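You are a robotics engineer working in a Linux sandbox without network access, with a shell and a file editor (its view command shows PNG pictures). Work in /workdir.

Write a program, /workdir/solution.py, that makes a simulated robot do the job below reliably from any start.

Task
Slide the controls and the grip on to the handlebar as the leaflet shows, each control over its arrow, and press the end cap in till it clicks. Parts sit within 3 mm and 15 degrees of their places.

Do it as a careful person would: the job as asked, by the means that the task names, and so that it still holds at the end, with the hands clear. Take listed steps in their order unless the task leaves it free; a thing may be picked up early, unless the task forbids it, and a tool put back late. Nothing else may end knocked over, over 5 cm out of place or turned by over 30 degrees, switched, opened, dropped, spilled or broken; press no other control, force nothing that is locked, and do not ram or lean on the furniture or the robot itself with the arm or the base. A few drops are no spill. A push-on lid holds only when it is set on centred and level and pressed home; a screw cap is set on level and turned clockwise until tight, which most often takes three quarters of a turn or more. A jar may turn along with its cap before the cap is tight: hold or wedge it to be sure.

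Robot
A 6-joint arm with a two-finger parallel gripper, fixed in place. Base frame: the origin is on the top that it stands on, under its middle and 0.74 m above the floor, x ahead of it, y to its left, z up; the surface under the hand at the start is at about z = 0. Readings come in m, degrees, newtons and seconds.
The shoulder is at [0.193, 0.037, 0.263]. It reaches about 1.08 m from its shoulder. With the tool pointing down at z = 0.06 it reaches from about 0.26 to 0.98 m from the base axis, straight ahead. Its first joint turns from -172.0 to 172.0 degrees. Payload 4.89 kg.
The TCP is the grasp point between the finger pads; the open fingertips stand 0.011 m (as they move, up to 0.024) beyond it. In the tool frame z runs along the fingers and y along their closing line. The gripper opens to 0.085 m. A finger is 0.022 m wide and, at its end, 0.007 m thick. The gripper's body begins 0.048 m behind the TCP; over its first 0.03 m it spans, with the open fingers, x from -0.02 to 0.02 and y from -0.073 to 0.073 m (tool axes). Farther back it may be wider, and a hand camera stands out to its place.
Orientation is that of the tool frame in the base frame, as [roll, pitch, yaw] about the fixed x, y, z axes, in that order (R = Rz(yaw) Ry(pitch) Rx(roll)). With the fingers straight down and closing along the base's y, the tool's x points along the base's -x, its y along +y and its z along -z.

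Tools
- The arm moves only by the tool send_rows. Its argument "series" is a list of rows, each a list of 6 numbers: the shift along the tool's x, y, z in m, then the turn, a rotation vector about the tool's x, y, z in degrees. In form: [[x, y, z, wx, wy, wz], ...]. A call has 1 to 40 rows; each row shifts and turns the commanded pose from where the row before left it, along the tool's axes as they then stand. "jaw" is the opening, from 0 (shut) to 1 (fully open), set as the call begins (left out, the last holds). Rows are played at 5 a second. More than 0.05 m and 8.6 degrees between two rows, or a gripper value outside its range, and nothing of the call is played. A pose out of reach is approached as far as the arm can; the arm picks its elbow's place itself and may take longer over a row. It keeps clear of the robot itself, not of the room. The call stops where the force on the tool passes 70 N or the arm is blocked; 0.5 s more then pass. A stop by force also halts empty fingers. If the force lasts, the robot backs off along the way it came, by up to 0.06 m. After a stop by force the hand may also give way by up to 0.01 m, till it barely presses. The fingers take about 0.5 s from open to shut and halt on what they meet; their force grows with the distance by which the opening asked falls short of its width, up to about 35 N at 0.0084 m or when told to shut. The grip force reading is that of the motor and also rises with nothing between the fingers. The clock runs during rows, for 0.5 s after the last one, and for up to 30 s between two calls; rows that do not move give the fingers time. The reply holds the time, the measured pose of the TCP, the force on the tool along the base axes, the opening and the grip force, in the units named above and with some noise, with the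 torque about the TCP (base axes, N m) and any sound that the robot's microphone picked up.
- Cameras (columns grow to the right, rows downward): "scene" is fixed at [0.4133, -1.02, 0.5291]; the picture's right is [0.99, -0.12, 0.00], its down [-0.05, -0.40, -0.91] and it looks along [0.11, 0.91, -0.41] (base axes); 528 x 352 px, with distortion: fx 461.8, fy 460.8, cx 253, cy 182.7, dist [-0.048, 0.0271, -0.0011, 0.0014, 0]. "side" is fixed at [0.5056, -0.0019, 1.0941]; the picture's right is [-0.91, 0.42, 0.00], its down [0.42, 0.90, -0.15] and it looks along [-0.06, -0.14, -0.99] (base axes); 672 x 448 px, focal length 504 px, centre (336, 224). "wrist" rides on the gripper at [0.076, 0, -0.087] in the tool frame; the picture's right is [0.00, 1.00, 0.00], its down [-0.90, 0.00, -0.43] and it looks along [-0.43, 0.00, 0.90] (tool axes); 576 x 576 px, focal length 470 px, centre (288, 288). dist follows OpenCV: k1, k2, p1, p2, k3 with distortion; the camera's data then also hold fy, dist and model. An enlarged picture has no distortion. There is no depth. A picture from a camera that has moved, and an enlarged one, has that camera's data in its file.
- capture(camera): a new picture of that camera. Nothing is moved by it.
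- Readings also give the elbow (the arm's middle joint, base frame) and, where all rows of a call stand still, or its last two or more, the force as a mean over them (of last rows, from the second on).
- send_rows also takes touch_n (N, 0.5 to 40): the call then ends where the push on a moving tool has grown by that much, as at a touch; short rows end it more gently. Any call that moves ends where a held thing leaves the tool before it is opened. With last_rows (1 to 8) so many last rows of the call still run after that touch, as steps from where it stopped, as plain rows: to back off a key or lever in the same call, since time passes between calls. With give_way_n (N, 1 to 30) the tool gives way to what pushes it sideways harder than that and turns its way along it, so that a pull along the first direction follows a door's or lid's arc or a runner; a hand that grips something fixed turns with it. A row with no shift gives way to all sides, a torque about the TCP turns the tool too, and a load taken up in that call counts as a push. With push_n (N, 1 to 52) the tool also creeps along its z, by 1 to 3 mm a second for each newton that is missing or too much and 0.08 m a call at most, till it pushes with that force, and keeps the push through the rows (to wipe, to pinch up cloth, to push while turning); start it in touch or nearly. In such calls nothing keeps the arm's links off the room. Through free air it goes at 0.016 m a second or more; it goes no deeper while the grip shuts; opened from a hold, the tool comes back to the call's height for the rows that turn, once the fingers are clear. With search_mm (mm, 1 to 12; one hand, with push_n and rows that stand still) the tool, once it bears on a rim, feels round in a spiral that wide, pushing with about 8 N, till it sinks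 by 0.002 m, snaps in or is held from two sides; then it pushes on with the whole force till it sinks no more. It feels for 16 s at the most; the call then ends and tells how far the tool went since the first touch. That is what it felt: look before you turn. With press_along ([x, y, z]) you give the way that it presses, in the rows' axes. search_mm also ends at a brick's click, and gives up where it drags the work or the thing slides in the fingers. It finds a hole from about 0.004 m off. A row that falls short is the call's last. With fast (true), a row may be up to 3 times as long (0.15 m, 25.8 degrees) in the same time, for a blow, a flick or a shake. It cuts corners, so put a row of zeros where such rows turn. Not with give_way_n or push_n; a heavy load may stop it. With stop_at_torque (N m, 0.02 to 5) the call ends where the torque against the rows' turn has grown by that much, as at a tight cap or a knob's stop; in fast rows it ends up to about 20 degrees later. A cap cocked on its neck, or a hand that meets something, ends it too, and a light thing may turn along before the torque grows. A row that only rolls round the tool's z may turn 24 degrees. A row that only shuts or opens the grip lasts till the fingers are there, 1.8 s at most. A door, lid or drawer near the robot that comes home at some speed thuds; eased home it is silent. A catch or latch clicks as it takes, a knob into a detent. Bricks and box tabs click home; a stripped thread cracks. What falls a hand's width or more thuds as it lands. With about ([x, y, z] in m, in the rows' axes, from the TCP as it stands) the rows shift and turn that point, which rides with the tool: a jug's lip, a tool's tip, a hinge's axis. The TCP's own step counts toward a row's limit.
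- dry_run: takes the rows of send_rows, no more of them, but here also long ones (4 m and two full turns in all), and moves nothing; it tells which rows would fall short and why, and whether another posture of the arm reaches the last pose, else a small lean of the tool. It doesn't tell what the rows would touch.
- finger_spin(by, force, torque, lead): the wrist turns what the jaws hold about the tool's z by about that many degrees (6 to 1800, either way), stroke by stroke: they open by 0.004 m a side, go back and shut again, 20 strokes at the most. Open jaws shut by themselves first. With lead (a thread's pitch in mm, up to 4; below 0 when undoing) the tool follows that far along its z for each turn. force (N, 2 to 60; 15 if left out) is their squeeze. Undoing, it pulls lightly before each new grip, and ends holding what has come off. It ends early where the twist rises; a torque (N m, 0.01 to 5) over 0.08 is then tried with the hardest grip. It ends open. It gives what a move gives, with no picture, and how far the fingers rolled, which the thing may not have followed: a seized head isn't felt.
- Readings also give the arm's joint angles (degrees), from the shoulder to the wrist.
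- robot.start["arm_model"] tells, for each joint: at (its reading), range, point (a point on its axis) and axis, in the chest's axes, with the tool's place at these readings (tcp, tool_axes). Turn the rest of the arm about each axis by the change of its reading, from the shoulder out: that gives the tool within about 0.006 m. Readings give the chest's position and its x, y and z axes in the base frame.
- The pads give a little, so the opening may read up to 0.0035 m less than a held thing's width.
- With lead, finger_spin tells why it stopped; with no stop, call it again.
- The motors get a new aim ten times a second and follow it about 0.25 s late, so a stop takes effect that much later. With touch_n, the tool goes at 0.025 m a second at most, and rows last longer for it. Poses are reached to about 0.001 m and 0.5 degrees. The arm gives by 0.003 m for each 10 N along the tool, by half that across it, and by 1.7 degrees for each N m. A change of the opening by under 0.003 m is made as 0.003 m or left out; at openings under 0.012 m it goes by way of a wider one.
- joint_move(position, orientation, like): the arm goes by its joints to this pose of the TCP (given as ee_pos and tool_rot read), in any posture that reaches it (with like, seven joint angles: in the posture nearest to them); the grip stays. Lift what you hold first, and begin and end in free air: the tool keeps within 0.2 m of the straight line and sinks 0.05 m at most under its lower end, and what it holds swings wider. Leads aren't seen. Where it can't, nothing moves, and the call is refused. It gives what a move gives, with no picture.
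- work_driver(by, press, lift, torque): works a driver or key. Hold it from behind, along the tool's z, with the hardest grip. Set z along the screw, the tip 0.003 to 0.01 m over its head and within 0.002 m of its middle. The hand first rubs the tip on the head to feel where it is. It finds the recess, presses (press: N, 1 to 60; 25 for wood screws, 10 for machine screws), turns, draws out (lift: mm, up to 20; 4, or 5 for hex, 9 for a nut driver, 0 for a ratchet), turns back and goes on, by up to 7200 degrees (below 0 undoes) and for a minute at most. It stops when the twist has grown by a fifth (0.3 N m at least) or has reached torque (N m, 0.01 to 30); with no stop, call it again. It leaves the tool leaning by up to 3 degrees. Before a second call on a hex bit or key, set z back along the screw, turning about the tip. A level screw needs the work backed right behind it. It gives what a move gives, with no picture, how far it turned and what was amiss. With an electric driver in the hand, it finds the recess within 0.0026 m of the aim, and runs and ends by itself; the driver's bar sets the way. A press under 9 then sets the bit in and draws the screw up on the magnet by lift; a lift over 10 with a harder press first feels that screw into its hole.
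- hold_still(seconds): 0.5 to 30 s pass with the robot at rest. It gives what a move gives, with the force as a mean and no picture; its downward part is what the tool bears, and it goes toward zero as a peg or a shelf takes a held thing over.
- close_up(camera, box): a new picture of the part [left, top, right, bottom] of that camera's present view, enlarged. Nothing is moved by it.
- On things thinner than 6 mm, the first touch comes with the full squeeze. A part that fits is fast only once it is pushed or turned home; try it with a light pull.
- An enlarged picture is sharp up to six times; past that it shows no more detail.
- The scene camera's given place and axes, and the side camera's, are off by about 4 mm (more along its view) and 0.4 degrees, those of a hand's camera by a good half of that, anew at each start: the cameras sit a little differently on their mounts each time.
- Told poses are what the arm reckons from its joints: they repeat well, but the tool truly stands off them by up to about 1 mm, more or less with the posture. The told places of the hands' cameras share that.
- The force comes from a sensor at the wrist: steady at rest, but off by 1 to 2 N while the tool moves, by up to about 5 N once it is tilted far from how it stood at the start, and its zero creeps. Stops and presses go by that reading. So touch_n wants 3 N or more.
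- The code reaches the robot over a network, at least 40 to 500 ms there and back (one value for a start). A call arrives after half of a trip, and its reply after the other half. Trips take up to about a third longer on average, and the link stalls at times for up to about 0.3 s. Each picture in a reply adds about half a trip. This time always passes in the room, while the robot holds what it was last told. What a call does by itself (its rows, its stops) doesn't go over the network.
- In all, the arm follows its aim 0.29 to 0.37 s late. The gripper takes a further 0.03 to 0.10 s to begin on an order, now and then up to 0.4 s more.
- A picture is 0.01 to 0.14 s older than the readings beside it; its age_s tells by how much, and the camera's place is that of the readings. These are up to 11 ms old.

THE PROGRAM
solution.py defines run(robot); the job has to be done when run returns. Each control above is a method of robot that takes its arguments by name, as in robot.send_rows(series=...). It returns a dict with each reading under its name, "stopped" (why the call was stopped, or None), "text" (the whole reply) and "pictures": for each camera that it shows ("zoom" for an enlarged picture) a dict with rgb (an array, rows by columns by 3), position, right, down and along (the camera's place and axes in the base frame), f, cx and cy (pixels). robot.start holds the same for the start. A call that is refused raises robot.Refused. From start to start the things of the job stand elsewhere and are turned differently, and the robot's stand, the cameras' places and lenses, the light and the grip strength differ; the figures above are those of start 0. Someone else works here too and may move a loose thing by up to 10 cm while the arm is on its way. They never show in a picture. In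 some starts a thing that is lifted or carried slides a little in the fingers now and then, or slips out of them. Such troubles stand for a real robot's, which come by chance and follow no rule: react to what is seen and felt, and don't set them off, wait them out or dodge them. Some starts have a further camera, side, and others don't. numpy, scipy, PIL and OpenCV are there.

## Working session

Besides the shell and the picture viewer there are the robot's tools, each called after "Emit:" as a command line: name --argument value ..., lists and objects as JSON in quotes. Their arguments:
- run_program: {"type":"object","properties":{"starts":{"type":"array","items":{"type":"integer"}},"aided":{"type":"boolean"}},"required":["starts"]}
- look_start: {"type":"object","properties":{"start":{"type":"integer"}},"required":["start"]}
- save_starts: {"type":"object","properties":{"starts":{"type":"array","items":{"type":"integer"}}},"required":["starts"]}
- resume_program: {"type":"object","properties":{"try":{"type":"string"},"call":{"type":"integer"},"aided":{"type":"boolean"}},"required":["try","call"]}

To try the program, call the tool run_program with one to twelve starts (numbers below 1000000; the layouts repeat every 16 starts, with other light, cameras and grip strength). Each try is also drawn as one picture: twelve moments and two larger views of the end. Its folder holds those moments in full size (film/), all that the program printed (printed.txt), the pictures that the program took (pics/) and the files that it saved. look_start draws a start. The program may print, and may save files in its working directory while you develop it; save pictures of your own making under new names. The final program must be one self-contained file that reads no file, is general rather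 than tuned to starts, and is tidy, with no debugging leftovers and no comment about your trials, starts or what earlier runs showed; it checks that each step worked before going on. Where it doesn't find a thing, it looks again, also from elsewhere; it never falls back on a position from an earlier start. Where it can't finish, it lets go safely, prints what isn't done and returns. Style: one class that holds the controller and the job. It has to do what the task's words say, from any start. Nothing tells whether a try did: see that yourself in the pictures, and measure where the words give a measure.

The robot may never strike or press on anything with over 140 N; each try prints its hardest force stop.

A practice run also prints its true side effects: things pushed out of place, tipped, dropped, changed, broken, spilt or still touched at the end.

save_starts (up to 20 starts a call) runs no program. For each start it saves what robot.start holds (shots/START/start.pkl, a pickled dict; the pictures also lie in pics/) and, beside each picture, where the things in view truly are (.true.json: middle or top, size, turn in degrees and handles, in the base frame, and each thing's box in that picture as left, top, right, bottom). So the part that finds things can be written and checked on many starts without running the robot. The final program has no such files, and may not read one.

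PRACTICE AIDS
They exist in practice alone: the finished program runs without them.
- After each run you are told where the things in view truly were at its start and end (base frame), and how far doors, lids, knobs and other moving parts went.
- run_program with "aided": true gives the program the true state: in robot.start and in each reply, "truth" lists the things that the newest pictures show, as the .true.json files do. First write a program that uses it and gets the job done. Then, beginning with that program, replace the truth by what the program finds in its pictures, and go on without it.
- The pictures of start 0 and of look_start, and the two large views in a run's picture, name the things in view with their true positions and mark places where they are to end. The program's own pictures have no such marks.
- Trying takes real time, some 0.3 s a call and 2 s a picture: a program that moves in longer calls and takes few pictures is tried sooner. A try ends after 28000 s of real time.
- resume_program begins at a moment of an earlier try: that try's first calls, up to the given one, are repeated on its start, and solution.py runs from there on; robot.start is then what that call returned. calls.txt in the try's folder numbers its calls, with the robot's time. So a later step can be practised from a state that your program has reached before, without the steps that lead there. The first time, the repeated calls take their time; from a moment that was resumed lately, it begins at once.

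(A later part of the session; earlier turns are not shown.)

```bash
cd /workdir; cut -c1-220 runs/009_start0/printed.txt | head -330
```

```text
    #1 t4 n13  p[645.2, -189.8, 408.9] F[-0.1, 0.6, -0.4] M[-0.07, -0.02, 0.05] w85.1   
    #3 t6 n7  p[546.7, -155.2, 241.1] F[-0.6, 0.7, -0.3] M[-0.09, -0.08, 0.03] w85.1   
    #5 t10 n16  p[582.4, -82.1, 225.8] F[-0.7, 0.3, -0.1] M[-0.05, -0.12, 0.01] w85.1   
    #7 t13 n13  p[638.3, -181.9, 225.8] F[-0.1, 0.6, -0.4] M[-0.09, -0.01, 0.02] w85.1   
    #9 t22 n40  p[557.4, -174.0, 271.8] F[-0.7, 0.4, 0.9] M[-0.04, -0.14, 0.01] w85.1   
    #10 t24 n2  p[555.9, -173.0, 241.4] F[-0.2, 0.1, 0.5] M[-0.01, -0.04, -0.01] w85.1   
STAND [561.4, -160.6, 0.0] yaw -45.2 up [0.0, 0.0] tilt 0.0 fix [2.5, 1.03, 3.44, -0.05, -0.29, 0.24] white [161.5 156.  140. ] {'name': 'handlebar stand', 'centre': [0.562, -0.159, 0.118], 'size': [0.146, 0.146, 0.217],
    #12 t26 n8  p[449.0, -10.6, 391.7] F[-1.3, 0.0, -0.1] M[-0.01, -0.18, 0.03] w85.1   
  SPOT bell [597.7, -374.1, 9.0] yaw 105.0 up [0.0, 0.0] tilt 0.0 TRUE [599.3, -373.2] z[9.0, 35.0] yaw 107.0 tilt 0
  SPOT collar [723.3, -72.2, 0.0] yaw 0.0 up [0.0, 0.0] tilt 0.0 TRUE [722.0, -70.0] z[0.0, 10.0] yaw -142.0 tilt 0
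  SPOT lever [393.3, 51.6, 9.0] yaw 15.0 up [0.0, 0.0] tilt 0.0 TRUE [392.0, 54.9] z[9.0, 138.0] yaw 12.0 tilt 0
  spot time 0.9 pic 13
    #14 t30 n11  p[671.3, -296.0, 390.4] F[-1.2, -0.1, 0.5] M[0.06, -0.16, 0.05] w85.1   
  SPOT grip [827.3, -303.4, 9.0] yaw 0.0 up [0.0, 0.0] tilt 0.0 TRUE [828.0, -302.0] z[9.0, 99.0] yaw 147.0 tilt 0
  SPOT throttle [716.8, -391.8, 9.0] yaw 165.0 up [0.0, 0.0] tilt 0.0 TRUE [716.5, -388.2] z[9.0, 31.0] yaw 172.0 tilt 0
  SPOT cap [648.1, -234.9, 9.0] yaw 0.0 up [0.0, 0.0] tilt 0.0 TRUE [648.0, -233.0] z[9.0, 33.0] yaw 35.0 tilt 0
  spot time 0.3 pic 15
    #16 t33 n9  p[394.5, -325.7, 389.8] F[-0.4, 0.5, 0.0] M[-0.05, -0.03, 0.0] w85.1   
  spot time 0.0 pic 17
    #18 t35 n8  p[616.9, -210.4, 379.2] F[-0.4, 0.0, 0.1] M[0.01, -0.07, -0.02] w85.1   
  spot time 0.0 pic 19
    #20 t39 n12  p[311.6, -76.5, 387.4] F[-0.1, -0.1, -0.1] M[0.05, -0.01, -0.02] w85.1   
  SPOT display [334.4, -14.3, 9.0] yaw 0.0 up [0.0, 0.0] tilt 0.0 TRUE [334.5, -15.0] z[9.0, 43.0] yaw 0.0 tilt 0
  spot time 0.1 pic 21
    #22 t41 n7  p[341.1, -11.8, 190.8] F[-0.9, 0.1, 0.7] M[0.02, -0.12, 0.02] w85.1   
    #24 t44 n8  p[381.0, -79.6, 148.7] F[0.0, 0.2, -0.7] M[0.0, 0.02, 0.03] w85.1   
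    #26 t47 n11  p[281.5, -80.1, 198.3] F[0.2, -0.4, -0.7] M[0.08, -0.01, 0.05] w85.1   
LOCATE display merit 0.83 share 0.58 [332.8, -15.6, 8.7] yaw 0.5 up [-0.8, 1.1] tilt 1.4 TRUE [334.5, -15.0] z[9.0, 43.0] yaw 0.0 tilt 0 (0.8s)
PLAN display cost -15.7 lean 38 az 0 w 42.0 open 51 q [-19.0, 27.0, 128.0, 117.0, 101.0, -16.0] direct (2.2s)
    #28 t51 n4 {'jaw': 0.6} p[281.5, -80.2, 198.4] F[0.4, -0.1, -0.9] M[0.06, 0.01, 0.04] w51.2   
    #29 t54 n12  p[371.0, -16.3, 98.5] F[-0.7, 0.9, -0.3] M[-0.18, -0.07, 0.07] w51.2   
    #31 t56 n2  p[369.9, -15.2, 69.7] F[-1.3, 1.3, 0.4] M[-0.19, -0.18, 0.12] w51.2   
    #32 t58 n7 {'touch_n': 6.0} p[370.3, -15.3, 39.1] F[-1.0, 1.5, 0.0] M[-0.19, -0.1, 0.11] w51.2   
    #33 t59 n1  p[368.9, -15.1, 38.2] F[-1.2, 1.4, -0.1] M[-0.2, -0.11, 0.11] w51.2   
    #34 t59 n1  p[369.9, -15.2, 39.0] F[-1.3, 1.5, -0.6] M[-0.21, -0.08, 0.11] w51.2   
    #35 t60 n1  p[370.1, -15.6, 40.4] F[-1.1, 1.4, -0.3] M[-0.19, -0.09, 0.1] w51.2   
    #36 t61 n1  p[369.1, -15.2, 38.0] F[-1.2, 1.4, -0.4] M[-0.19, -0.1, 0.11] w51.2   
    #37 t63 n4 {'jaw': 0.0} p[369.3, -15.1, 38.6] F[-0.8, 1.0, -0.1] M[-0.15, -0.08, 0.05] w41.9   
    #38 t65 n6  p[370.1, -15.4, 89.2] F[-1.3, 1.4, -0.8] M[-0.21, -0.1, 0.1] w41.9   
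  HOLD display change [1.3, -0.3, 2.3, -0.8, -1.4, -0.3] shares [0.95] in tool [11.2, -0.6, 44.1] axis 0.9 [334.1, -16.0, 61.4] yaw 0.9 up [1.1, 0.3] tilt 1.1 TRUE [335.5, -15.1] z[59.0, 94.0] yaw 1.0 tilt 0
    #40 t71 n26  p[553.9, -220.8, 273.1] F[0.2, -0.7, -0.7] M[0.16, -0.01, 0.11] w41.9   
  HOLD display change [0.0, 0.0, -0.1, -0.1, 0.0, -0.0] shares [0.89] in tool [11.1, -0.6, 44.2] axis 0.9 [579.9, -195.1, 245.9] yaw -135.4 up [-0.1, 0.2] tilt 0.2 TRUE [578.3, -195.7] z[243.0, 278.0] yaw -135.0 tilt 1
  BAR moved [0.86, 0.62] share 1.0
  MOUNT cost 1.7 drop 0 lean 39 az -91 q [-55.0, 28.0, 130.0, 150.0, 51.0, 77.0]
    #43 t72 n2  p[536.4, -186.0, 273.4] F[0.3, -1.8, -1.3] M[0.29, -0.04, 0.18] w41.9   
    #44 t73 n2  p[536.2, -186.1, 256.7] F[0.3, -1.1, -0.6] M[0.19, 0.0, 0.13] w41.9   
    #45 t74 n1  p[536.3, -185.2, 256.6] F[-0.2, -1.0, -0.8] M[0.17, -0.06, 0.1] w41.9   
    #46 t75 n1  p[537.2, -186.2, 255.5] F[0.2, -1.0, -0.8] M[0.15, -0.03, 0.14] w41.9   
    #47 t76 n1  p[536.1, -186.2, 256.3] F[0.2, -1.6, -1.1] M[0.29, -0.04, 0.16] w41.9   
    #48 t77 n14 {'touch_n': 4.0} p[536.2, -186.2, 254.9] F[0.2, -0.4, -0.9] M[0.28, -0.09, 0.13] w41.9 STOP stopped in row 4: the force on the tool changed by as much as was asked; the commanded pos  
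  THREAD False [0.3, -0.3, 227.9] yaw -89.8 up [-0.3, 0.6] tilt 0.7
    #49 t78 n1  p[536.5, -185.1, 272.9] F[-0.1, -1.3, -1.2] M[0.23, -0.08, 0.11] w41.9   
    #50 t79 n3  p[557.0, -221.2, 273.2] F[0.1, -1.2, -0.9] M[0.21, -0.05, 0.14] w41.9   
  HOLD display change [-0.0, 0.0, -0.1, -0.1, 0.1, -0.0] shares [0.86] in tool [11.1, -0.6, 44.2] axis 1.0 [582.8, -195.1, 246.1] yaw -134.9 up [-0.3, -0.3] tilt 0.4 TRUE [581.3, -195.7] z[243.0, 279.0] yaw -135.0 tilt 1
  BAR moved [0.07, 0.11] share 1.0
  MOUNT cost 1.8 drop 0 lean 39 az -91 q [-55.0, 28.0, 130.0, 151.0, 51.0, 77.0]
    #53 t81 n3  p[536.3, -185.0, 273.7] F[-0.1, -1.7, -1.5] M[0.31, -0.11, 0.17] w41.9   
    #54 t82 n2  p[536.4, -185.1, 256.3] F[-0.2, -1.1, -1.0] M[0.23, -0.08, 0.13] w41.9   
    #55 t83 n1  p[536.6, -186.0, 256.2] F[0.0, -1.4, -0.7] M[0.23, -0.03, 0.15] w41.9   
    #56 t84 n14 {'touch_n': 4.0} p[536.9, -186.0, 254.5] F[0.9, 0.8, 0.2] M[0.25, 0.01, 0.19] w41.9 STOP stopped in row 4: the force on the tool changed by as much as was asked; the commanded pos  
  THREAD False [0.3, 0.1, 227.2] yaw -89.6 up [-0.1, -0.0] tilt 0.1
    #57 t85 n1  p[535.6, -185.9, 273.7] F[0.5, -1.1, -1.2] M[0.24, -0.02, 0.17] w41.9   
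    #58 t86 n3  p[557.0, -220.2, 272.5] F[0.3, -0.9, -1.2] M[0.21, -0.06, 0.12] w41.9   
  HOLD display change [0.0, 0.0, 0.0, 0.1, -0.0, -0.0] shares [0.86] in tool [11.1, -0.6, 44.2] axis 1.0 [583.0, -194.5, 245.2] yaw -135.4 up [-0.0, 0.0] tilt 0.1 TRUE [581.3, -195.7] z[243.0, 278.0] yaw -135.0 tilt 1
  BAR moved [-0.05, -0.4] share 1.0
  MOUNT cost 1.7 drop 0 lean 39 az -91 q [-55.0, 28.0, 130.0, 150.0, 51.0, 77.0]
    #61 t88 n2  p[536.7, -185.9, 273.4] F[0.1, -1.1, -1.2] M[0.21, -0.05, 0.13] w41.9   
    #62 t89 n2  p[536.7, -186.1, 256.7] F[-0.4, -1.1, -1.0] M[0.22, -0.09, 0.13] w41.9   
    #63 t90 n1  p[535.7, -185.8, 255.6] F[-0.3, -0.7, -0.6] M[0.14, -0.05, 0.11] w41.9   
    #64 t90 n1  p[536.8, -187.1, 256.4] F[0.1, -1.2, -1.3] M[0.24, -0.07, 0.12] w41.9   
    #65 t91 n1  p[536.7, -185.6, 256.4] F[-0.4, -1.5, -0.8] M[0.23, -0.08, 0.12] w41.9   
    #66 t93 n14 {'touch_n': 4.0} p[537.2, -185.2, 253.7] F[0.1, -0.7, -0.5] M[0.27, -0.03, 0.16] w41.9 STOP stopped in row 4: the force on the tool changed by as much as was asked; the commanded pos  
  THREAD False [-0.2, 1.3, 226.6] yaw -89.6 up [-0.3, 0.3] tilt 0.4
    #67 t94 n1  p[536.2, -185.8, 273.3] F[0.4, -0.9, -1.7] M[0.24, -0.06, 0.13] w41.9   
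display: it won't go on to the bar
    #68 t97 n15  p[405.9, -313.7, 77.3] F[0.0, -1.0, -1.4] M[0.21, -0.09, 0.14] w41.9   
    #69 t99 n4  p[405.9, -315.4, 35.0] F[0.1, -0.9, -1.0] M[0.22, -0.07, 0.12] w41.9   
    #70 t100 n5 {'touch_n': 3.0} p[406.0, -315.4, 34.9] F[-0.2, -0.9, 0.4] M[0.2, -0.08, 0.12] w41.9 STOP stopped in row 2: the force on the tool changed by as much as was asked; the commanded pos  
    #71 t102 n4 {'jaw': 0.61} p[406.0, -315.4, 34.9] F[-0.1, -1.0, -0.5] M[0.22, -0.07, 0.12] w51.5   
    #72 t103 n5  p[378.2, -340.7, 75.5] F[0.7, -0.8, -0.9] M[0.21, 0.01, 0.14] w52.1   
    #73 t105 n5  p[425.2, -296.2, 181.4] F[-0.4, -0.2, -0.4] M[0.05, -0.07, 0.02] w51.5   
    #75 t108 n8  p[425.8, -219.9, 151.7] F[-1.1, -0.3, 0.3] M[0.08, -0.14, 0.01] w51.5   
    #77 t112 n19  p[500.8, -296.6, 150.8] F[-0.4, 0.6, 0.0] M[-0.11, -0.06, 0.04] w51.5   
LOCATE display merit 0.60 share 0.49 [431.0, -290.5, 0.2] yaw -135.4 up [0.5, 0.4] tilt 0.7 TRUE [431.3, -289.7] z[0.0, 34.0] yaw -135.0 tilt 0 (1.2s)
PLAN display cost -18.5 lean 44 az 0 w 42.0 open 58 q [-79.0, 34.0, 124.0, 130.0, 54.0, 47.0] direct (1.9s)
    #79 t117 n4 {'jaw': 0.68} p[500.9, -296.6, 150.9] F[-0.7, 0.9, -0.2] M[-0.14, -0.07, 0.05] w57.8   
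    #80 t121 n15  p[373.6, -345.9, 73.0] F[0.1, -1.3, -0.4] M[0.23, -0.04, 0.17] w57.8   
    #82 t122 n2  p[388.6, -332.2, 51.9] F[-0.1, -1.6, -0.4] M[0.25, -0.07, 0.17] w57.8   
    #83 t124 n7 {'touch_n': 6.0} p[403.4, -316.6, 30.2] F[-0.3, -1.0, -0.6] M[0.2, -0.09, 0.12] w57.8   
    #84 t125 n1  p[403.2, -316.7, 30.2] F[0.4, -0.8, -0.2] M[0.14, 0.0, 0.16] w57.8   
    #85 t126 n1  p[403.1, -318.0, 30.1] F[0.1, -0.7, -0.8] M[0.18, -0.07, 0.11] w57.8   
    #86 t127 n1  p[404.3, -316.8, 30.1] F[-0.3, -1.5, -0.7] M[0.26, -0.12, 0.15] w57.8   
    #87 t128 n1  p[403.4, -316.6, 31.1] F[-0.2, -1.0, -0.8] M[0.23, -0.09, 0.14] w57.8   
    #88 t129 n4 {'jaw': 0.0} p[403.3, -316.6, 31.2] F[-0.2, -0.8, -1.0] M[0.23, -0.14, 0.14] w41.9   
    #89 t131 n5  p[404.1, -316.7, 79.6] F[0.0, -1.1, -1.1] M[0.23, -0.07, 0.14] w41.9   
  HOLD display change [-1.9, -1.0, 2.1, -0.5, -0.5, 0.0] shares [0.9] in tool [8.5, -0.6, 48.9] axis 0.5 [432.3, -287.9, 50.7] yaw -135.0 up [0.9, -0.4] tilt 1.0 TRUE [431.3, -288.7] z[48.0, 83.0] yaw -135.0 tilt 0
    #91 t134 n8  p[485.7, -171.8, 274.1] F[0.1, -1.4, -1.5] M[0.27, -0.11, 0.17] w41.9   
  HOLD display change [0.0, 0.0, -0.0, -0.1, -0.1, 0.0] shares [0.84] in tool [8.5, -0.6, 48.9] axis 0.6 [514.4, -142.9, 245.8] yaw -135.0 up [0.1, 0.1] tilt 0.1 TRUE [513.3, -143.7] z[243.0, 278.0] yaw -135.0 tilt 1
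  BAR moved [-0.84, 0.47] share 1.0
  MOUNT cost 1.1 drop 0 lean 45 az -91 q [-58.0, 29.0, 130.0, 147.0, 46.0, 72.0]
    #94 t135 n3  p[532.9, -188.8, 274.3] F[-0.3, -1.0, -1.4] M[0.2, -0.13, 0.11] w41.9   
    #95 t136 n2  p[532.0, -189.0, 257.8] F[0.4, -1.3, -0.8] M[0.22, -0.01, 0.2] w41.9   
    #96 t137 n1  p[533.4, -188.2, 257.1] F[0.3, -1.2, -1.0] M[0.21, -0.04, 0.15] w41.9   
    #97 t138 n1  p[532.2, -189.2, 257.3] F[0.2, -0.7, -1.6] M[0.22, -0.06, 0.12] w41.9   
    #98 t139 n1  p[532.4, -187.9, 256.9] F[-0.2, -0.7, -1.3] M[0.21, -0.12, 0.12] w41.9   
    #99 t140 n14 {'touch_n': 4.0} p[533.2, -187.7, 255.4] F[1.2, -0.7, 0.3] M[0.25, -0.22, 0.06] w41.9 STOP stopped in row 4: the force on the tool changed by as much as was asked; the commanded pos  
  THREAD False [-0.5, 1.1, 227.2] yaw -89.8 up [-0.1, -0.1] tilt 0.2
    #100 t141 n1  p[532.6, -189.8, 273.8] F[-0.1, -0.8, -1.5] M[0.22, -0.1, 0.1] w41.9   
    #101 t142 n3  p[485.4, -171.2, 274.6] F[0.2, -1.3, -0.5] M[0.2, 0.01, 0.17] w41.9   
  HOLD display change [0.0, 0.0, 0.1, -0.0, 0.1, 0.0] shares [0.86] in tool [8.5, -0.6, 48.9] axis 0.6 [514.0, -142.1, 246.4] yaw -134.9 up [-0.1, -0.3] tilt 0.3 TRUE [513.3, -143.7] z[243.0, 279.0] yaw -135.0 tilt 1
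  BAR moved [0.26, 0.13] share 1.0
  MOUNT cost 1.1 drop 0 lean 45 az -91 q [-58.0, 29.0, 130.0, 147.0, 46.0, 72.0]
    #104 t144 n3  p[533.2, -188.7, 274.1] F[-0.3, -0.7, -1.3] M[0.18, -0.08, 0.09] w41.9   
    #105 t145 n2  p[532.3, -188.5, 257.8] F[0.0, -1.2, -0.9] M[0.21, -0.04, 0.16] w41.9   
    #106 t146 n1  p[533.1, -188.6, 256.6] F[-0.1, -1.0, -0.9] M[0.2, -0.06, 0.12] w41.9   
    #107 t147 n1  p[533.3, -188.8, 257.8] F[0.0, -1.1, -1.2] M[0.21, -0.08, 0.13] w41.9   
    #108 t148 n1  p[532.3, -188.5, 257.5] F[0.0, -1.1, -1.0] M[0.23, -0.04, 0.15] w41.9   
    #109 t149 n14 {'touch_n': 4.0} p[532.7, -187.9, 254.9] F[1.8, 0.1, 0.1] M[0.32, -0.19, 0.13] w41.9 STOP stopped in row 4: the force on the tool changed by as much as was asked; the commanded pos  
  THREAD False [-0.5, 0.5, 227.0] yaw -90.0 up [-0.5, 0.1] tilt 0.5
    #110 t150 n1  p[532.6, -188.7, 274.0] F[0.3, -1.1, -1.3] M[0.21, -0.05, 0.14] w41.9   
    #111 t151 n3  p[486.7, -171.1, 274.3] F[0.3, -0.8, -0.7] M[0.17, -0.02, 0.14] w41.9   
  HOLD display change [0.0, -0.0, 0.0, -0.0, -0.1, -0.0] shares [0.89] in tool [8.5, -0.6, 48.8] axis 0.6 [515.6, -142.4, 246.0] yaw -135.4 up [0.1, 0.0] tilt 0.1 TRUE [514.3, -142.7] z[243.0, 278.0] yaw -135.0 tilt 1
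  BAR moved [-0.22, -0.08] share 1.0
  MOUNT cost 1.1 drop 0 lean 46 az -91 q [-58.0, 29.0, 130.0, 147.0, 46.0, 72.0]
    #114 t152 n3  p[532.7, -188.9, 273.8] F[-0.2, -1.4, -1.2] M[0.25, -0.09, 0.14] w41.9   
    #115 t154 n2  p[532.5, -188.7, 257.6] F[0.2, -1.6, -0.9] M[0.27, -0.05, 0.18] w41.9   
    #116 t154 n1  p[532.5, -188.6, 257.6] F[0.2, -1.1, -1.1] M[0.21, -0.04, 0.16] w41.9   
    #117 t155 n1  p[532.6, -188.6, 256.3] F[0.3, -1.0, -1.5] M[0.23, -0.05, 0.16] w41.9   
    #118 t156 n1  p[532.5, -188.6, 257.5] F[0.6, -0.8, -1.7] M[0.21, -0.04, 0.17] w41.9   
    #119 t157 n14 {'touch_n': 4.0} p[533.3, -188.1, 254.7] F[0.2, -0.6, -1.1] M[0.25, -0.13, 0.14] w41.9 STOP stopped in row 4: the force on the tool changed by as much as was asked; the commanded pos  
  THREAD False [0.0, 1.1, 226.9] yaw -90.0 up [-0.6, -0.0] tilt 0.6
    #120 t158 n1  p[532.3, -188.1, 274.6] F[-0.4, -1.3, -1.7] M[0.26, -0.14, 0.11] w41.9   
display: it won't go on to the bar
    #121 t162 n15  p[404.1, -318.7, 77.8] F[-0.1, -1.2, -0.7] M[0.19, -0.05, 0.14] w41.9   
    #122 t164 n4  p[403.4, -318.0, 36.5] F[0.1, -0.9, -1.0] M[0.18, -0.06, 0.14] w41.9   
    #123 t165 n5 {'touch_n': 3.0} p[403.9, -317.8, 35.7] F[-0.2, -1.4, -0.4] M[0.26, -0.12, 0.12] w41.9 STOP stopped in row 3: the force on the tool changed by as much as was asked; the commanded pos  
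    #124 t166 n4 {'jaw': 0.61} p[403.9, -317.8, 35.7] F[-0.1, -1.1, -0.9] M[0.24, -0.1, 0.13] w52.1   
    #125 t168 n5  p[371.5, -347.9, 71.2] F[0.4, -0.9, -0.8] M[0.19, -0.02, 0.16] w52.1   
    #126 t170 n6  p[425.6, -296.2, 181.4] F[-0.3, -0.6, -0.6] M[0.14, -0.06, 0.02] w52.1   
    #128 t173 n7  p[425.3, -221.3, 152.5] F[-1.8, -0.3, 0.2] M[0.08, -0.25, 0.03] w52.1   
    #130 t178 n19  p[501.9, -298.6, 150.7] F[-0.9, 0.8, 0.0] M[-0.11, -0.13, 0.05] w52.1   
LOCATE display merit 0.60 share 0.49 [431.1, -291.3, 0.1] yaw -135.3 up [0.5, 0.5] tilt 0.7 TRUE [431.3, -289.7] z[0.0, 34.0] yaw -135.0 tilt 0 (1.3s)
PLAN display cost -18.5 lean 44 az 0 w 42.0 open 58 q [-79.0, 34.0, 124.0, 130.0, 54.0, 47.0] direct (2.1s)
    #132 t183 n4 {'jaw': 0.68} p[501.9, -298.6, 150.8] F[-0.8, 0.7, 0.0] M[-0.09, -0.1, 0.04] w57.8   
    #133 t186 n15  p[372.8, -346.8, 73.1] F[-0.2, -1.4, -0.4] M[0.24, -0.07, 0.16] w57.8   
    #135 t188 n2  p[388.9, -333.2, 52.1] F[-0.3, -1.2, -0.6] M[0.22, -0.1, 0.15] w57.8   
    #136 t190 n7 {'touch_n': 6.0} p[403.9, -317.8, 30.1] F[-0.1, -1.7, -0.6] M[0.3, -0.09, 0.18] w57.8   
    #137 t191 n1  p[403.0, -317.7, 30.1] F[-0.1, -1.5, -0.7] M[0.26, -0.1, 0.16] w58.1   
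    #138 t192 n1  p[404.0, -316.6, 30.2] F[0.3, -1.7, -0.9] M[0.3, -0.06, 0.21] w57.8   
< truncated lines 151-191 >
...  #172 t227 n4  p[403.4, -317.6, 35.0] F[0.3, -1.4, -1.0] M[0.23, -0.03, 0.18] w41.9   
    #173 t228 n5 {'touch_n': 3.0} p[403.3, -317.4, 30.1] F[-0.2, -1.3, 0.2] M[0.2, -0.03, 0.14] w41.9 STOP stopped in row 5: the force on the tool changed by as much as was asked; the commanded pos  
    #174 t230 n4 {'jaw': 0.61} p[403.2, -317.4, 30.0] F[-0.2, -1.2, -0.2] M[0.2, -0.05, 0.14] w51.5   
    #175 t232 n5  p[372.0, -347.4, 70.4] F[0.0, -1.0, -0.9] M[0.26, -0.08, 0.13] w52.1   
    #176 t234 n6  p[425.5, -296.7, 181.5] F[-0.6, -0.3, -0.4] M[0.07, -0.09, 0.01] w51.5   
    #178 t236 n7  p[425.5, -220.2, 152.4] F[-1.6, 0.0, 0.5] M[0.05, -0.23, 0.03] w52.1   
    #180 t241 n19  p[501.0, -296.3, 150.5] F[-0.9, 0.8, 0.0] M[-0.13, -0.12, 0.06] w51.5   
LOCATE display merit 0.62 share 0.53 [431.1, -290.7, 0.3] yaw -135.7 up [0.6, 0.5] tilt 0.8 TRUE [431.3, -289.7] z[0.0, 34.0] yaw -135.0 tilt 0 (1.5s)
PLAN display cost -18.5 lean 44 az 0 w 42.0 open 58 q [-79.0, 34.0, 125.0, 131.0, 54.0, 47.0] direct (2.4s)
    #182 t247 n4 {'jaw': 0.68} p[501.0, -296.3, 150.6] F[-0.8, 0.8, 0.1] M[-0.12, -0.09, 0.05] w57.8   
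    #183 t251 n16  p[373.3, -346.1, 73.2] F[-0.2, -1.0, -0.4] M[0.19, -0.09, 0.12] w57.8   
    #185 t252 n2  p[388.7, -330.9, 51.9] F[0.2, -1.7, -0.8] M[0.28, -0.08, 0.2] w58.1   
    #186 t254 n6 {'touch_n': 6.0} p[404.0, -316.9, 29.7] F[-0.4, -1.4, -0.2] M[0.23, -0.09, 0.16] w57.8   
    #187 t255 n1  p[402.7, -317.1, 30.9] F[0.1, -1.0, -0.8] M[0.23, -0.07, 0.15] w57.8   
    #188 t256 n1  p[403.7, -317.3, 29.9] F[-0.2, -1.0, -0.7] M[0.21, -0.06, 0.11] w57.8   
    #189 t257 n1  p[404.1, -316.1, 30.8] F[-0.7, -1.1, -0.8] M[0.22, -0.17, 0.09] w57.8   
    #190 t258 n1  p[404.1, -317.4, 30.9] F[-0.3, -1.1, -0.6] M[0.2, -0.1, 0.12] w58.1   
    #191 t259 n4 {'jaw': 0.0} p[404.1, -317.5, 30.9] F[-0.5, -0.2, 2.9] M[0.25, -0.12, 0.1] w41.9   
    #192 t261 n5  p[403.9, -316.1, 79.6] F[-0.6, -1.6, -1.3] M[0.3, -0.14, 0.1] w41.9   
  HOLD display change [-2.1, 0.3, 2.0, -0.5, -0.3, -0.0] shares [0.94] in tool [8.9, -0.6, 49.1] axis 0.5 [432.6, -287.3, 50.7] yaw -135.2 up [1.1, -0.0] tilt 1.1 TRUE [431.3, -287.7] z[49.0, 83.0] yaw -135.0 tilt 0
    #194 t263 n8  p[485.7, -171.6, 273.9] F[-0.4, -1.8, -1.5] M[0.3, -0.15, 0.16] w41.9   
  HOLD display change [0.1, -0.0, 0.1, -0.1, -0.1, 0.0] shares [0.86] in tool [8.9, -0.6, 49.0] axis 0.6 [514.6, -142.6, 245.7] yaw -135.3 up [0.5, -0.2] tilt 0.5 TRUE [513.3, -143.7] z[243.0, 278.0] yaw -135.0 tilt 1
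  BAR moved [-0.04, -0.22] share 1.0
  MOUNT cost 1.1 drop 0 lean 46 az -91 q [-58.0, 29.0, 130.0, 147.0, 46.0, 72.0]
    #197 t265 n3  p[532.3, -189.0, 273.8] F[-0.8, -1.2, -1.0] M[0.22, -0.14, 0.1] w41.9   
    #198 t266 n2  p[532.4, -188.8, 257.2] F[0.0, -1.2, -0.9] M[0.23, -0.07, 0.16] w41.9   
    #199 t268 n14 {'touch_n': 4.0} p[533.4, -188.4, 254.7] F[0.4, -0.9, -1.1] M[0.31, -0.16, 0.15] w41.9 STOP stopped in row 4: the force on the tool changed by as much as was asked; the commanded pos  
  THREAD False [0.3, 1.1, 226.9] yaw -89.9 up [-0.1, 0.0] tilt 0.1
    #200 t268 n1  p[531.2, -189.0, 274.1] F[-0.2, -1.5, -1.0] M[0.24, -0.09, 0.13] w41.9   
    #201 t270 n3  p[485.7, -171.5, 273.7] F[0.2, -1.5, -1.2] M[0.27, -0.06, 0.2] w41.9   
  HOLD display change [0.0, -0.0, 0.1, -0.0, 0.1, 0.0] shares [0.87] in tool [9.0, -0.6, 48.9] axis 0.6 [514.7, -142.3, 245.7] yaw -135.2 up [0.1, -0.2] tilt 0.2 TRUE [513.3, -143.7] z[243.0, 278.0] yaw -135.0 tilt 1
  BAR moved [-0.22, 0.1] share 1.0
  MOUNT cost 1.1 drop 0 lean 45 az -91 q [-58.0, 29.0, 130.0, 147.0, 46.0, 72.0]
    #204 t271 n3  p[532.2, -189.2, 274.4] F[-0.4, -1.8, -1.0] M[0.26, -0.08, 0.16] w41.9   
    #205 t272 n2  p[531.6, -189.0, 256.9] F[-0.2, -1.2, -0.9] M[0.21, -0.07, 0.14] w41.9   
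    #206 t273 n1  p[532.4, -188.9, 257.4] F[-0.3, -1.3, -0.8] M[0.21, -0.08, 0.11] w41.9   
    #207 t274 n1  p[532.5, -189.0, 256.4] F[-0.5, -1.4, -1.1] M[0.24, -0.1, 0.14] w41.9   
    #208 t275 n1  p[532.5, -189.0, 256.5] F[-0.4, -1.4, -1.1] M[0.25, -0.09, 0.15] w41.9   
    #209 t276 n14 {'touch_n': 4.0} p[532.2, -188.4, 255.5] F[0.5, -1.3, -0.5] M[0.28, -0.15, 0.11] w41.9 STOP stopped in row 4: the force on the tool changed by as much as was asked; the commanded pos  
  THREAD False [-0.3, 0.3, 227.7] yaw -90.0 up [-0.1, -0.1] tilt 0.2
    #210 t277 n1  p[532.0, -188.3, 273.5] F[0.2, -1.3, -1.3] M[0.24, -0.05, 0.15] w41.9   
    #211 t278 n3  p[485.5, -171.4, 273.2] F[0.4, -1.8, -1.1] M[0.31, -0.03, 0.22] w41.9   
  HOLD display change [-0.0, 0.0, -0.1, 0.0, 0.1, -0.0] shares [0.84] in tool [9.0, -0.6, 49.0] axis 0.6 [514.6, -142.3, 245.2] yaw -135.3 up [0.0, -0.1] tilt 0.1 TRUE [513.3, -143.7] z[242.0, 277.0] yaw -135.0 tilt 1
  BAR moved [0.02, 0.02] share 1.0
  MOUNT cost 1.1 drop 0 lean 45 az -91 q [-58.0, 29.0, 130.0, 147.0, 46.0, 72.0]
    #214 t280 n3  p[532.2, -189.2, 274.8] F[-0.6, -1.1, -1.0] M[0.22, -0.12, 0.08] w41.9   
    #215 t281 n2  p[532.3, -189.3, 257.2] F[-0.1, -1.0, -0.9] M[0.21, -0.04, 0.13] w41.9   
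    #216 t282 n1  p[532.5, -188.3, 257.2] F[0.5, -1.5, -1.0] M[0.24, -0.01, 0.2] w41.9   
    #217 t283 n1  p[532.3, -189.2, 257.0] F[0.3, -1.0, -1.2] M[0.24, -0.01, 0.16] w41.9   
    #218 t284 n1  p[532.3, -189.2, 257.1] F[0.2, -1.0, -1.4] M[0.24, -0.03, 0.16] w41.9   
    #219 t285 n14 {'touch_n': 4.0} p[533.2, -188.0, 254.4] F[1.1, -0.7, 0.3] M[0.33, -0.13, 0.18] w41.9 STOP stopped in row 4: the force on the tool changed by as much as was asked; the commanded pos  
  THREAD False [0.1, 1.2, 226.5] yaw -90.1 up [-0.1, -0.1] tilt 0.1
    #220 t286 n1  p[530.4, -189.8, 274.1] F[0.0, -1.1, -1.7] M[0.27, -0.14, 0.13] w41.9   
display: it won't go on to the bar
    #221 t290 n15  p[404.1, -317.7, 77.8] F[-0.1, -1.7, -1.3] M[0.29, -0.08, 0.16] w41.9   
    #222 t291 n4  p[403.3, -318.2, 35.8] F[-0.3, -1.3, -1.1] M[0.23, -0.11, 0.13] w41.9   
    #223 t293 n5 {'touch_n': 3.0} p[402.4, -318.2, 30.9] F[0.1, -1.5, -0.1] M[0.23, -0.03, 0.17] w41.9 STOP stopped in row 5: the force on the tool changed by as much as was asked; the commanded pos  
    #224 t294 n4 {'jaw': 0.61} p[402.4, -318.1, 30.8] F[0.2, -1.5, -0.7] M[0.26, -0.03, 0.18] w51.5   
    #225 t296 n5  p[372.4, -347.8, 71.2] F[0.3, -1.2, -1.0] M[0.25, -0.06, 0.19] w52.1   
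    #226 t298 n6  p[425.4, -296.9, 181.8] F[-0.3, -0.3, -0.9] M[0.09, -0.08, 0.03] w51.5   
    #228 t300 n7  p[424.5, -220.6, 152.0] F[-1.1, -0.3, -0.5] M[0.04, -0.15, 0.01] w51.5   
    #230 t305 n19  p[501.4, -297.5, 151.2] F[-0.3, 0.6, -0.2] M[-0.09, -0.04, 0.01] w51.5   
LOCATE display merit 0.60 share 0.53 [429.9, -290.9, 0.1] yaw -135.4 up [0.5, 0.4] tilt 0.7 TRUE [430.3, -289.7] z[0.0, 34.0] yaw -135.0 tilt 0 (1.4s)
PLAN display cost -18.5 lean 44 az -0 w 42.0 open 58 q [-79.0, 34.0, 124.0, 130.0, 54.0, 47.0] direct (2.2s)
    #232 t311 n4 {'jaw': 0.68} p[501.4, -297.5, 151.1] F[-0.4, 0.9, -0.3] M[-0.12, -0.04, 0.02] w57.8   
    #233 t315 n16  p[372.6, -346.7, 73.2] F[0.2, -1.2, -0.8] M[0.24, -0.04, 0.15] w57.8   
    #235 t316 n2  p[387.6, -332.8, 51.3] F[0.0, -2.1, -0.9] M[0.34, -0.1, 0.2] w57.8   
    #236 t318 n7 {'touch_n': 6.0} p[402.6, -317.5, 30.2] F[-0.2, -1.2, -0.5] M[0.24, -0.08, 0.14] w57.8   
    #237 t319 n1  p[402.4, -317.5, 30.3] F[0.2, -1.5, -0.8] M[0.28, -0.05, 0.18] w57.8   
    #238 t320 n1  p[403.5, -316.7, 30.3] F[0.2, -1.5, -1.0] M[0.27, -0.06, 0.21] w57.8   
    #239 t320 n1  p[402.5, -317.5, 30.1] F[-0.2, -1.2, -0.7] M[0.23, -0.09, 0.15] w58.1   
    #240 t321 n1  p[402.5, -317.4, 30.1] F[0.1, -1.4, -0.7] M[0.27, -0.06, 0.18] w58.1   
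    #241 t323 n4 {'jaw': 0.0} p[403.0, -317.5, 30.2] F[0.1, -1.0, -0.7] M[0.24, -0.03, 0.15] w41.9   
    #242 t325 n5  p[402.8, -317.1, 80.6] F[0.4, -1.3, -1.8] M[0.28, -0.08, 0.2] w41.9   
  HOLD display change [-1.8, -0.4, 2.0, -0.4, -0.3, 0.1] shares [0.92] in tool [9.2, -0.3, 48.3] axis 0.3 [431.7, -288.6, 52.8] yaw -135.8 up [0.3, 0.1] tilt 0.3 TRUE [430.4, -289.8] z[50.0, 85.0] yaw -136.0 tilt 1
    #244 t327 n8  p[486.0, -170.7, 272.6] F[0.1, -1.5, -1.8] M[0.32, -0.1, 0.17] w41.9   
  HOLD display change [0.1, 0.0, 0.2, -0.1, -0.1, -0.0] shares [0.87] in tool [9.3, -0.3, 48.1] axis 0.3 [514.3, -141.9, 244.8] yaw -135.1 up [0.7, -0.1] tilt 0.7 TRUE [513.3, -142.7] z[242.0, 277.0] yaw -135.0 tilt 0
  BAR moved [0.23, -0.21] share 1.0
  MOUNT cost 1.0 drop 0 lean 45 az -90 q [-58.0, 29.0, 129.0, 146.0, 46.0, 72.0]
    #247 t329 n3  p[532.8, -188.7, 273.2] F[-0.3, -1.0, -1.7] M[0.22, -0.14, 0.11] w41.9   
    #248 t330 n2  p[533.1, -188.6, 256.8] F[-0.4, -1.2, -1.2] M[0.24, -0.12, 0.13] w41.9   
    #249 t331 n1  p[533.1, -188.6, 256.7] F[-0.1, -1.3, -1.1] M[0.25, -0.09, 0.18] w41.9   
    #250 t332 n14 {'touch_n': 4.0} p[533.5, -188.2, 254.1] F[0.5, -0.9, -1.0] M[0.29, -0.14, 0.15] w41.9 STOP stopped in row 4: the force on the tool changed by as much as was asked; the commanded pos  
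  THREAD False [0.0, 1.0, 227.0] yaw -90.1 up [-0.4, 0.0] tilt 0.4
    #251 t333 n1  p[532.4, -189.1, 273.5] F[0.4, -1.1, -1.5] M[0.27, -0.06, 0.17] w41.9   
    #252 t334 n3  p[485.9, -171.6, 272.8] F[-0.1, -1.7, -1.4] M[0.29, -0.1, 0.18] w41.9   
  HOLD display change [-0.0, -0.0, -0.0, 0.0, 0.0, 0.1] shares [0.84] in tool [9.3, -0.3, 48.2] axis 0.3 [514.6, -142.7, 245.4] yaw -135.1 up [-0.1, 0.3] tilt 0.3 TRUE [513.3, -143.7] z[242.0, 278.0] yaw -135.0 tilt 1
  BAR moved [-0.0, 0.08] share 1.0
  MOUNT cost 1.0 drop 0 lean 45 az -90 q [-58.0, 29.0, 129.0, 146.0, 46.0, 72.0]
    #255 t336 n3  p[533.4, -189.0, 273.5] F[-0.2, -0.9, -2.1] M[0.27, -0.16, 0.12] w41.9   
    #256 t337 n2  p[532.0, -188.8, 257.0] F[-0.1, -1.0, -1.7] M[0.26, -0.11, 0.12] w41.9   
    #257 t338 n1  p[533.0, -188.8, 256.7] F[-0.4, -0.8, -2.2] M[0.27, -0.17, 0.11] w41.9   
    #258 t339 n14 {'touch_n': 4.0} p[533.6, -188.2, 254.3] F[0.7, -0.3, -0.7] M[0.33, -0.16, 0.15] w41.9 STOP stopped in row 3: the force on the tool changed by as much as was asked; the commanded pos  
  THREAD False [0.1, 0.8, 226.9] yaw -89.9 up [-0.1, 0.1] tilt 0.1
    #259 t340 n1  p[533.1, -188.9, 273.5] F[0.0, -1.4, -1.9] M[0.31, -0.12, 0.15] w41.9   
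    #260 t341 n3  p[486.0, -171.5, 273.0] F[0.5, -1.2, -1.1] M[0.24, -0.04, 0.2] w41.9   
  HOLD display change [0.0, -0.0, 0.0, -0.1, 0.0, -0.0] shares [0.83] in tool [9.3, -0.4, 48.1] axis 0.4 [514.8, -142.9, 245.5] yaw -135.7 up [0.1, 0.1] tilt 0.1 TRUE [513.4, -143.8] z[243.0, 278.0] yaw -136.0 tilt 1
  BAR moved [0.14, 0.01] share 1.0
  MOUNT cost 1.0 drop 0 lean 45 az -90 q [-58.0, 29.0, 129.0, 146.0, 46.0, 72.0]
    #263 t343 n3  p[533.3, -188.8, 273.2] F[0.1, -1.1, -1.6] M[0.24, -0.09, 0.13] w41.9   
    #264 t344 n2  p[532.9, -188.6, 256.8] F[0.6, -0.9, -1.5] M[0.23, -0.04, 0.18] w41.9   
    #265 t345 n1  p[532.9, -188.6, 257.0] F[0.6, -0.9, -1.8] M[0.25, -0.05, 0.19] w41.9   
    #266 t345 n1  p[532.8, -188.5, 255.7] F[0.4, -1.1, -1.4] M[0.23, -0.05, 0.18] w41.9   
    #267 t346 n1  p[532.9, -188.5, 257.0] F[0.4, -0.9, -1.5] M[0.23, -0.06, 0.16] w41.9   
    #268 t348 n14 {'touch_n': 4.0} p[533.6, -188.1, 254.2] F[0.7, -0.1, -1.0] M[0.3, -0.17, 0.12] w41.9 STOP stopped in row 4: the force on the tool changed by as much as was asked; the commanded pos  
  THREAD False [-0.0, 0.8, 226.9] yaw -90.0 up [-0.1, 0.1] tilt 0.1
    #269 t348 n1  p[533.1, -188.6, 273.3] F[0.5, -1.0, -1.8] M[0.26, -0.07, 0.16] w41.9   
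display: it won't go on to the bar
    #270 t352 n15  p[404.4, -318.1, 77.0] F[0.3, -0.8, -1.2] M[0.2, -0.04, 0.14] w41.9   
    #271 t354 n4  p[404.0, -318.4, 35.1] F[0.1, -1.1, -1.2] M[0.22, -0.05, 0.14] w41.9   
    #272 t355 n5 {'touch_n': 3.0} p[402.9, -318.1, 30.4] F[0.0, -1.6, -0.3] M[0.27, -0.05, 0.18] w41.9 STOP stopped in row 5: the force on the tool changed by as much as was asked; the commanded pos  
    #273 t357 n4 {'jaw': 0.61} p[402.9, -318.0, 30.4] F[0.1, -1.3, -1.0] M[0.27, -0.09, 0.17] w51.5   
    #274 t359 n5  p[372.9, -346.9, 70.3] F[0.2, -0.9, -1.0] M[0.25, -0.08, 0.13] w52.1   
    #275 t361 n6  p[425.8, -296.3, 181.6] F[-0.2, -0.4, -1.0] M[0.11, -0.06, 0.02] w51.5   
    #277 t363 n8  p[425.2, -221.6, 151.9] F[-1.2, 0.0, -0.6] M[-0.01, -0.16, 0.0] w51.5   
    #279 t368 n19  p[500.3, -296.8, 150.7] F[-0.7, 1.3, -0.2] M[-0.17, -0.07, 0.06] w51.5   
LOCATE display merit 0.58 share 0.49 [430.0, -291.2, 0.2] yaw -135.1 up [0.9, 0.4] tilt 1.0 TRUE [430.3, -289.7] z[0.0, 34.0] yaw -135.0 tilt 0 (1.3s)
PLAN display cost -18.5 lean 44 az -0 w 42.0 open 58 q [-79.0, 34.0, 124.0, 130.0, 54.0, 47.0] direct (2.1s)
    #281 t374 n4 {'jaw': 0.68} p[500.3, -296.8, 150.8] F[-0.4, 1.1, -0.2] M[-0.14, -0.04, 0.05] w57.8   
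    #282 t377 n15  p[373.0, -347.0, 73.9] F[0.2, -0.9, -0.8] M[0.21, -0.06, 0.14] w57.8   
    #284 t378 n2  p[387.7, -332.8, 52.1] F[-0.3, -1.0, -1.1] M[0.26, -0.12, 0.13] w57.8   
    #285 t380 n7 {'touch_n': 6.0} p[402.8, -317.4, 30.1] F[0.2, -1.2, -1.1] M[0.25, -0.09, 0.16] w57.8   
    #286 t381 n1  p[402.4, -318.5, 31.3] F[0.1, -0.9, -1.1] M[0.24, -0.07, 0.13] w57.8   
    #287 t382 n1  p[402.6, -317.7, 30.3] F[-0.1, -0.8, -0.8] M[0.21, -0.08, 0.11] w57.8   
    #288 t384 n4 {'jaw': 0.0} p[402.7, -317.8, 30.5] F[0.1, -0.8, -0.4] M[0.16, -0.04, 0.11] w41.9   
    #289 t386 n5  p[402.9, -317.4, 80.4] F[0.0, -1.5, -1.6] M[0.3, -0.11, 0.14] w41.9   
  HOLD display change [-2.0, -0.9, 2.3, -0.5, -0.2, 0.4] shares [0.89] in tool [9.5, -0.4, 48.3] axis 0.5 [431.5, -288.6, 52.5] yaw -135.4 up [0.7, -0.4] tilt 0.8 TRUE [431.3, -289.7] z[50.0, 85.0] yaw -135.0 tilt 1
    #291 t388 n8  p[485.9, -170.8, 273.0] F[-0.1, -1.1, -1.4] M[0.22, -0.08, 0.13] w41.9   
  HOLD display change [-0.1, -0.0, -0.1, -0.1, 0.1, -0.0] shares [0.83] in tool [9.5, -0.5, 48.5] axis 0.6 [514.8, -141.9, 245.3] yaw -135.2 up [0.2, 0.2] tilt 0.3 TRUE [513.3, -142.7] z[242.0, 277.0] yaw -135.0 tilt 1
  BAR moved [-0.14, -0.05] share 1.0
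  MOUNT cost 1.0 drop 0 lean 45 az -91 q [-58.0, 29.0, 130.0, 147.0, 46.0, 72.0]
    #294 t390 n3  p[532.4, -189.4, 272.9] F[-0.2, -0.9, -1.7] M[0.23, -0.13, 0.1] w41.9   
    #295 t391 n2  p[532.7, -188.0, 257.3] F[-0.1, -0.8, -1.2] M[0.23, -0.07, 0.13] w41.9   
    #296 t392 n1  p[532.6, -189.2, 255.8] F[-0.1, -1.1, -1.2] M[0.23, -0.06, 0.14] w41.9   
    #297 t392 n1  p[532.7, -189.2, 256.8] F[0.2, -1.0, -1.6] M[0.25, -0.08, 0.14] w41.9   
    #298 t393 n1  p[532.6, -189.4, 256.6] F[0.6, -1.5, -1.5] M[0.27, -0.04, 0.23] w41.9   
    #299 t394 n14 {'touch_n': 4.0} p[533.0, -187.7, 253.8] F[0.4, 0.2, -0.8] M[0.33, -0.18, 0.14] w41.9 STOP stopped in row 4: the force on the tool changed by as much as was asked; the commanded pos  
  THREAD False [-0.2, 1.3, 226.6] yaw -90.4 up [-0.5, 0.2] tilt 0.6
    #300 t395 n1  p[533.0, -189.6, 273.7] F[-0.3, -1.1, -1.8] M[0.26, -0.13, 0.09] w41.9   
    #301 t397 n3  p[485.2, -171.4, 273.7] F[0.2, -1.6, -1.4] M[0.3, -0.1, 0.18] w41.9   
  HOLD display change [0.1, -0.0, 0.1, -0.0, -0.1, -0.0] shares [0.87] in tool [9.5, -0.5, 48.3] axis 0.6 [513.9, -142.2, 246.3] yaw -135.1 up [-0.1, -0.3] tilt 0.3 TRUE [513.3, -143.7] z[243.0, 278.0] yaw -135.0 tilt 1
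```

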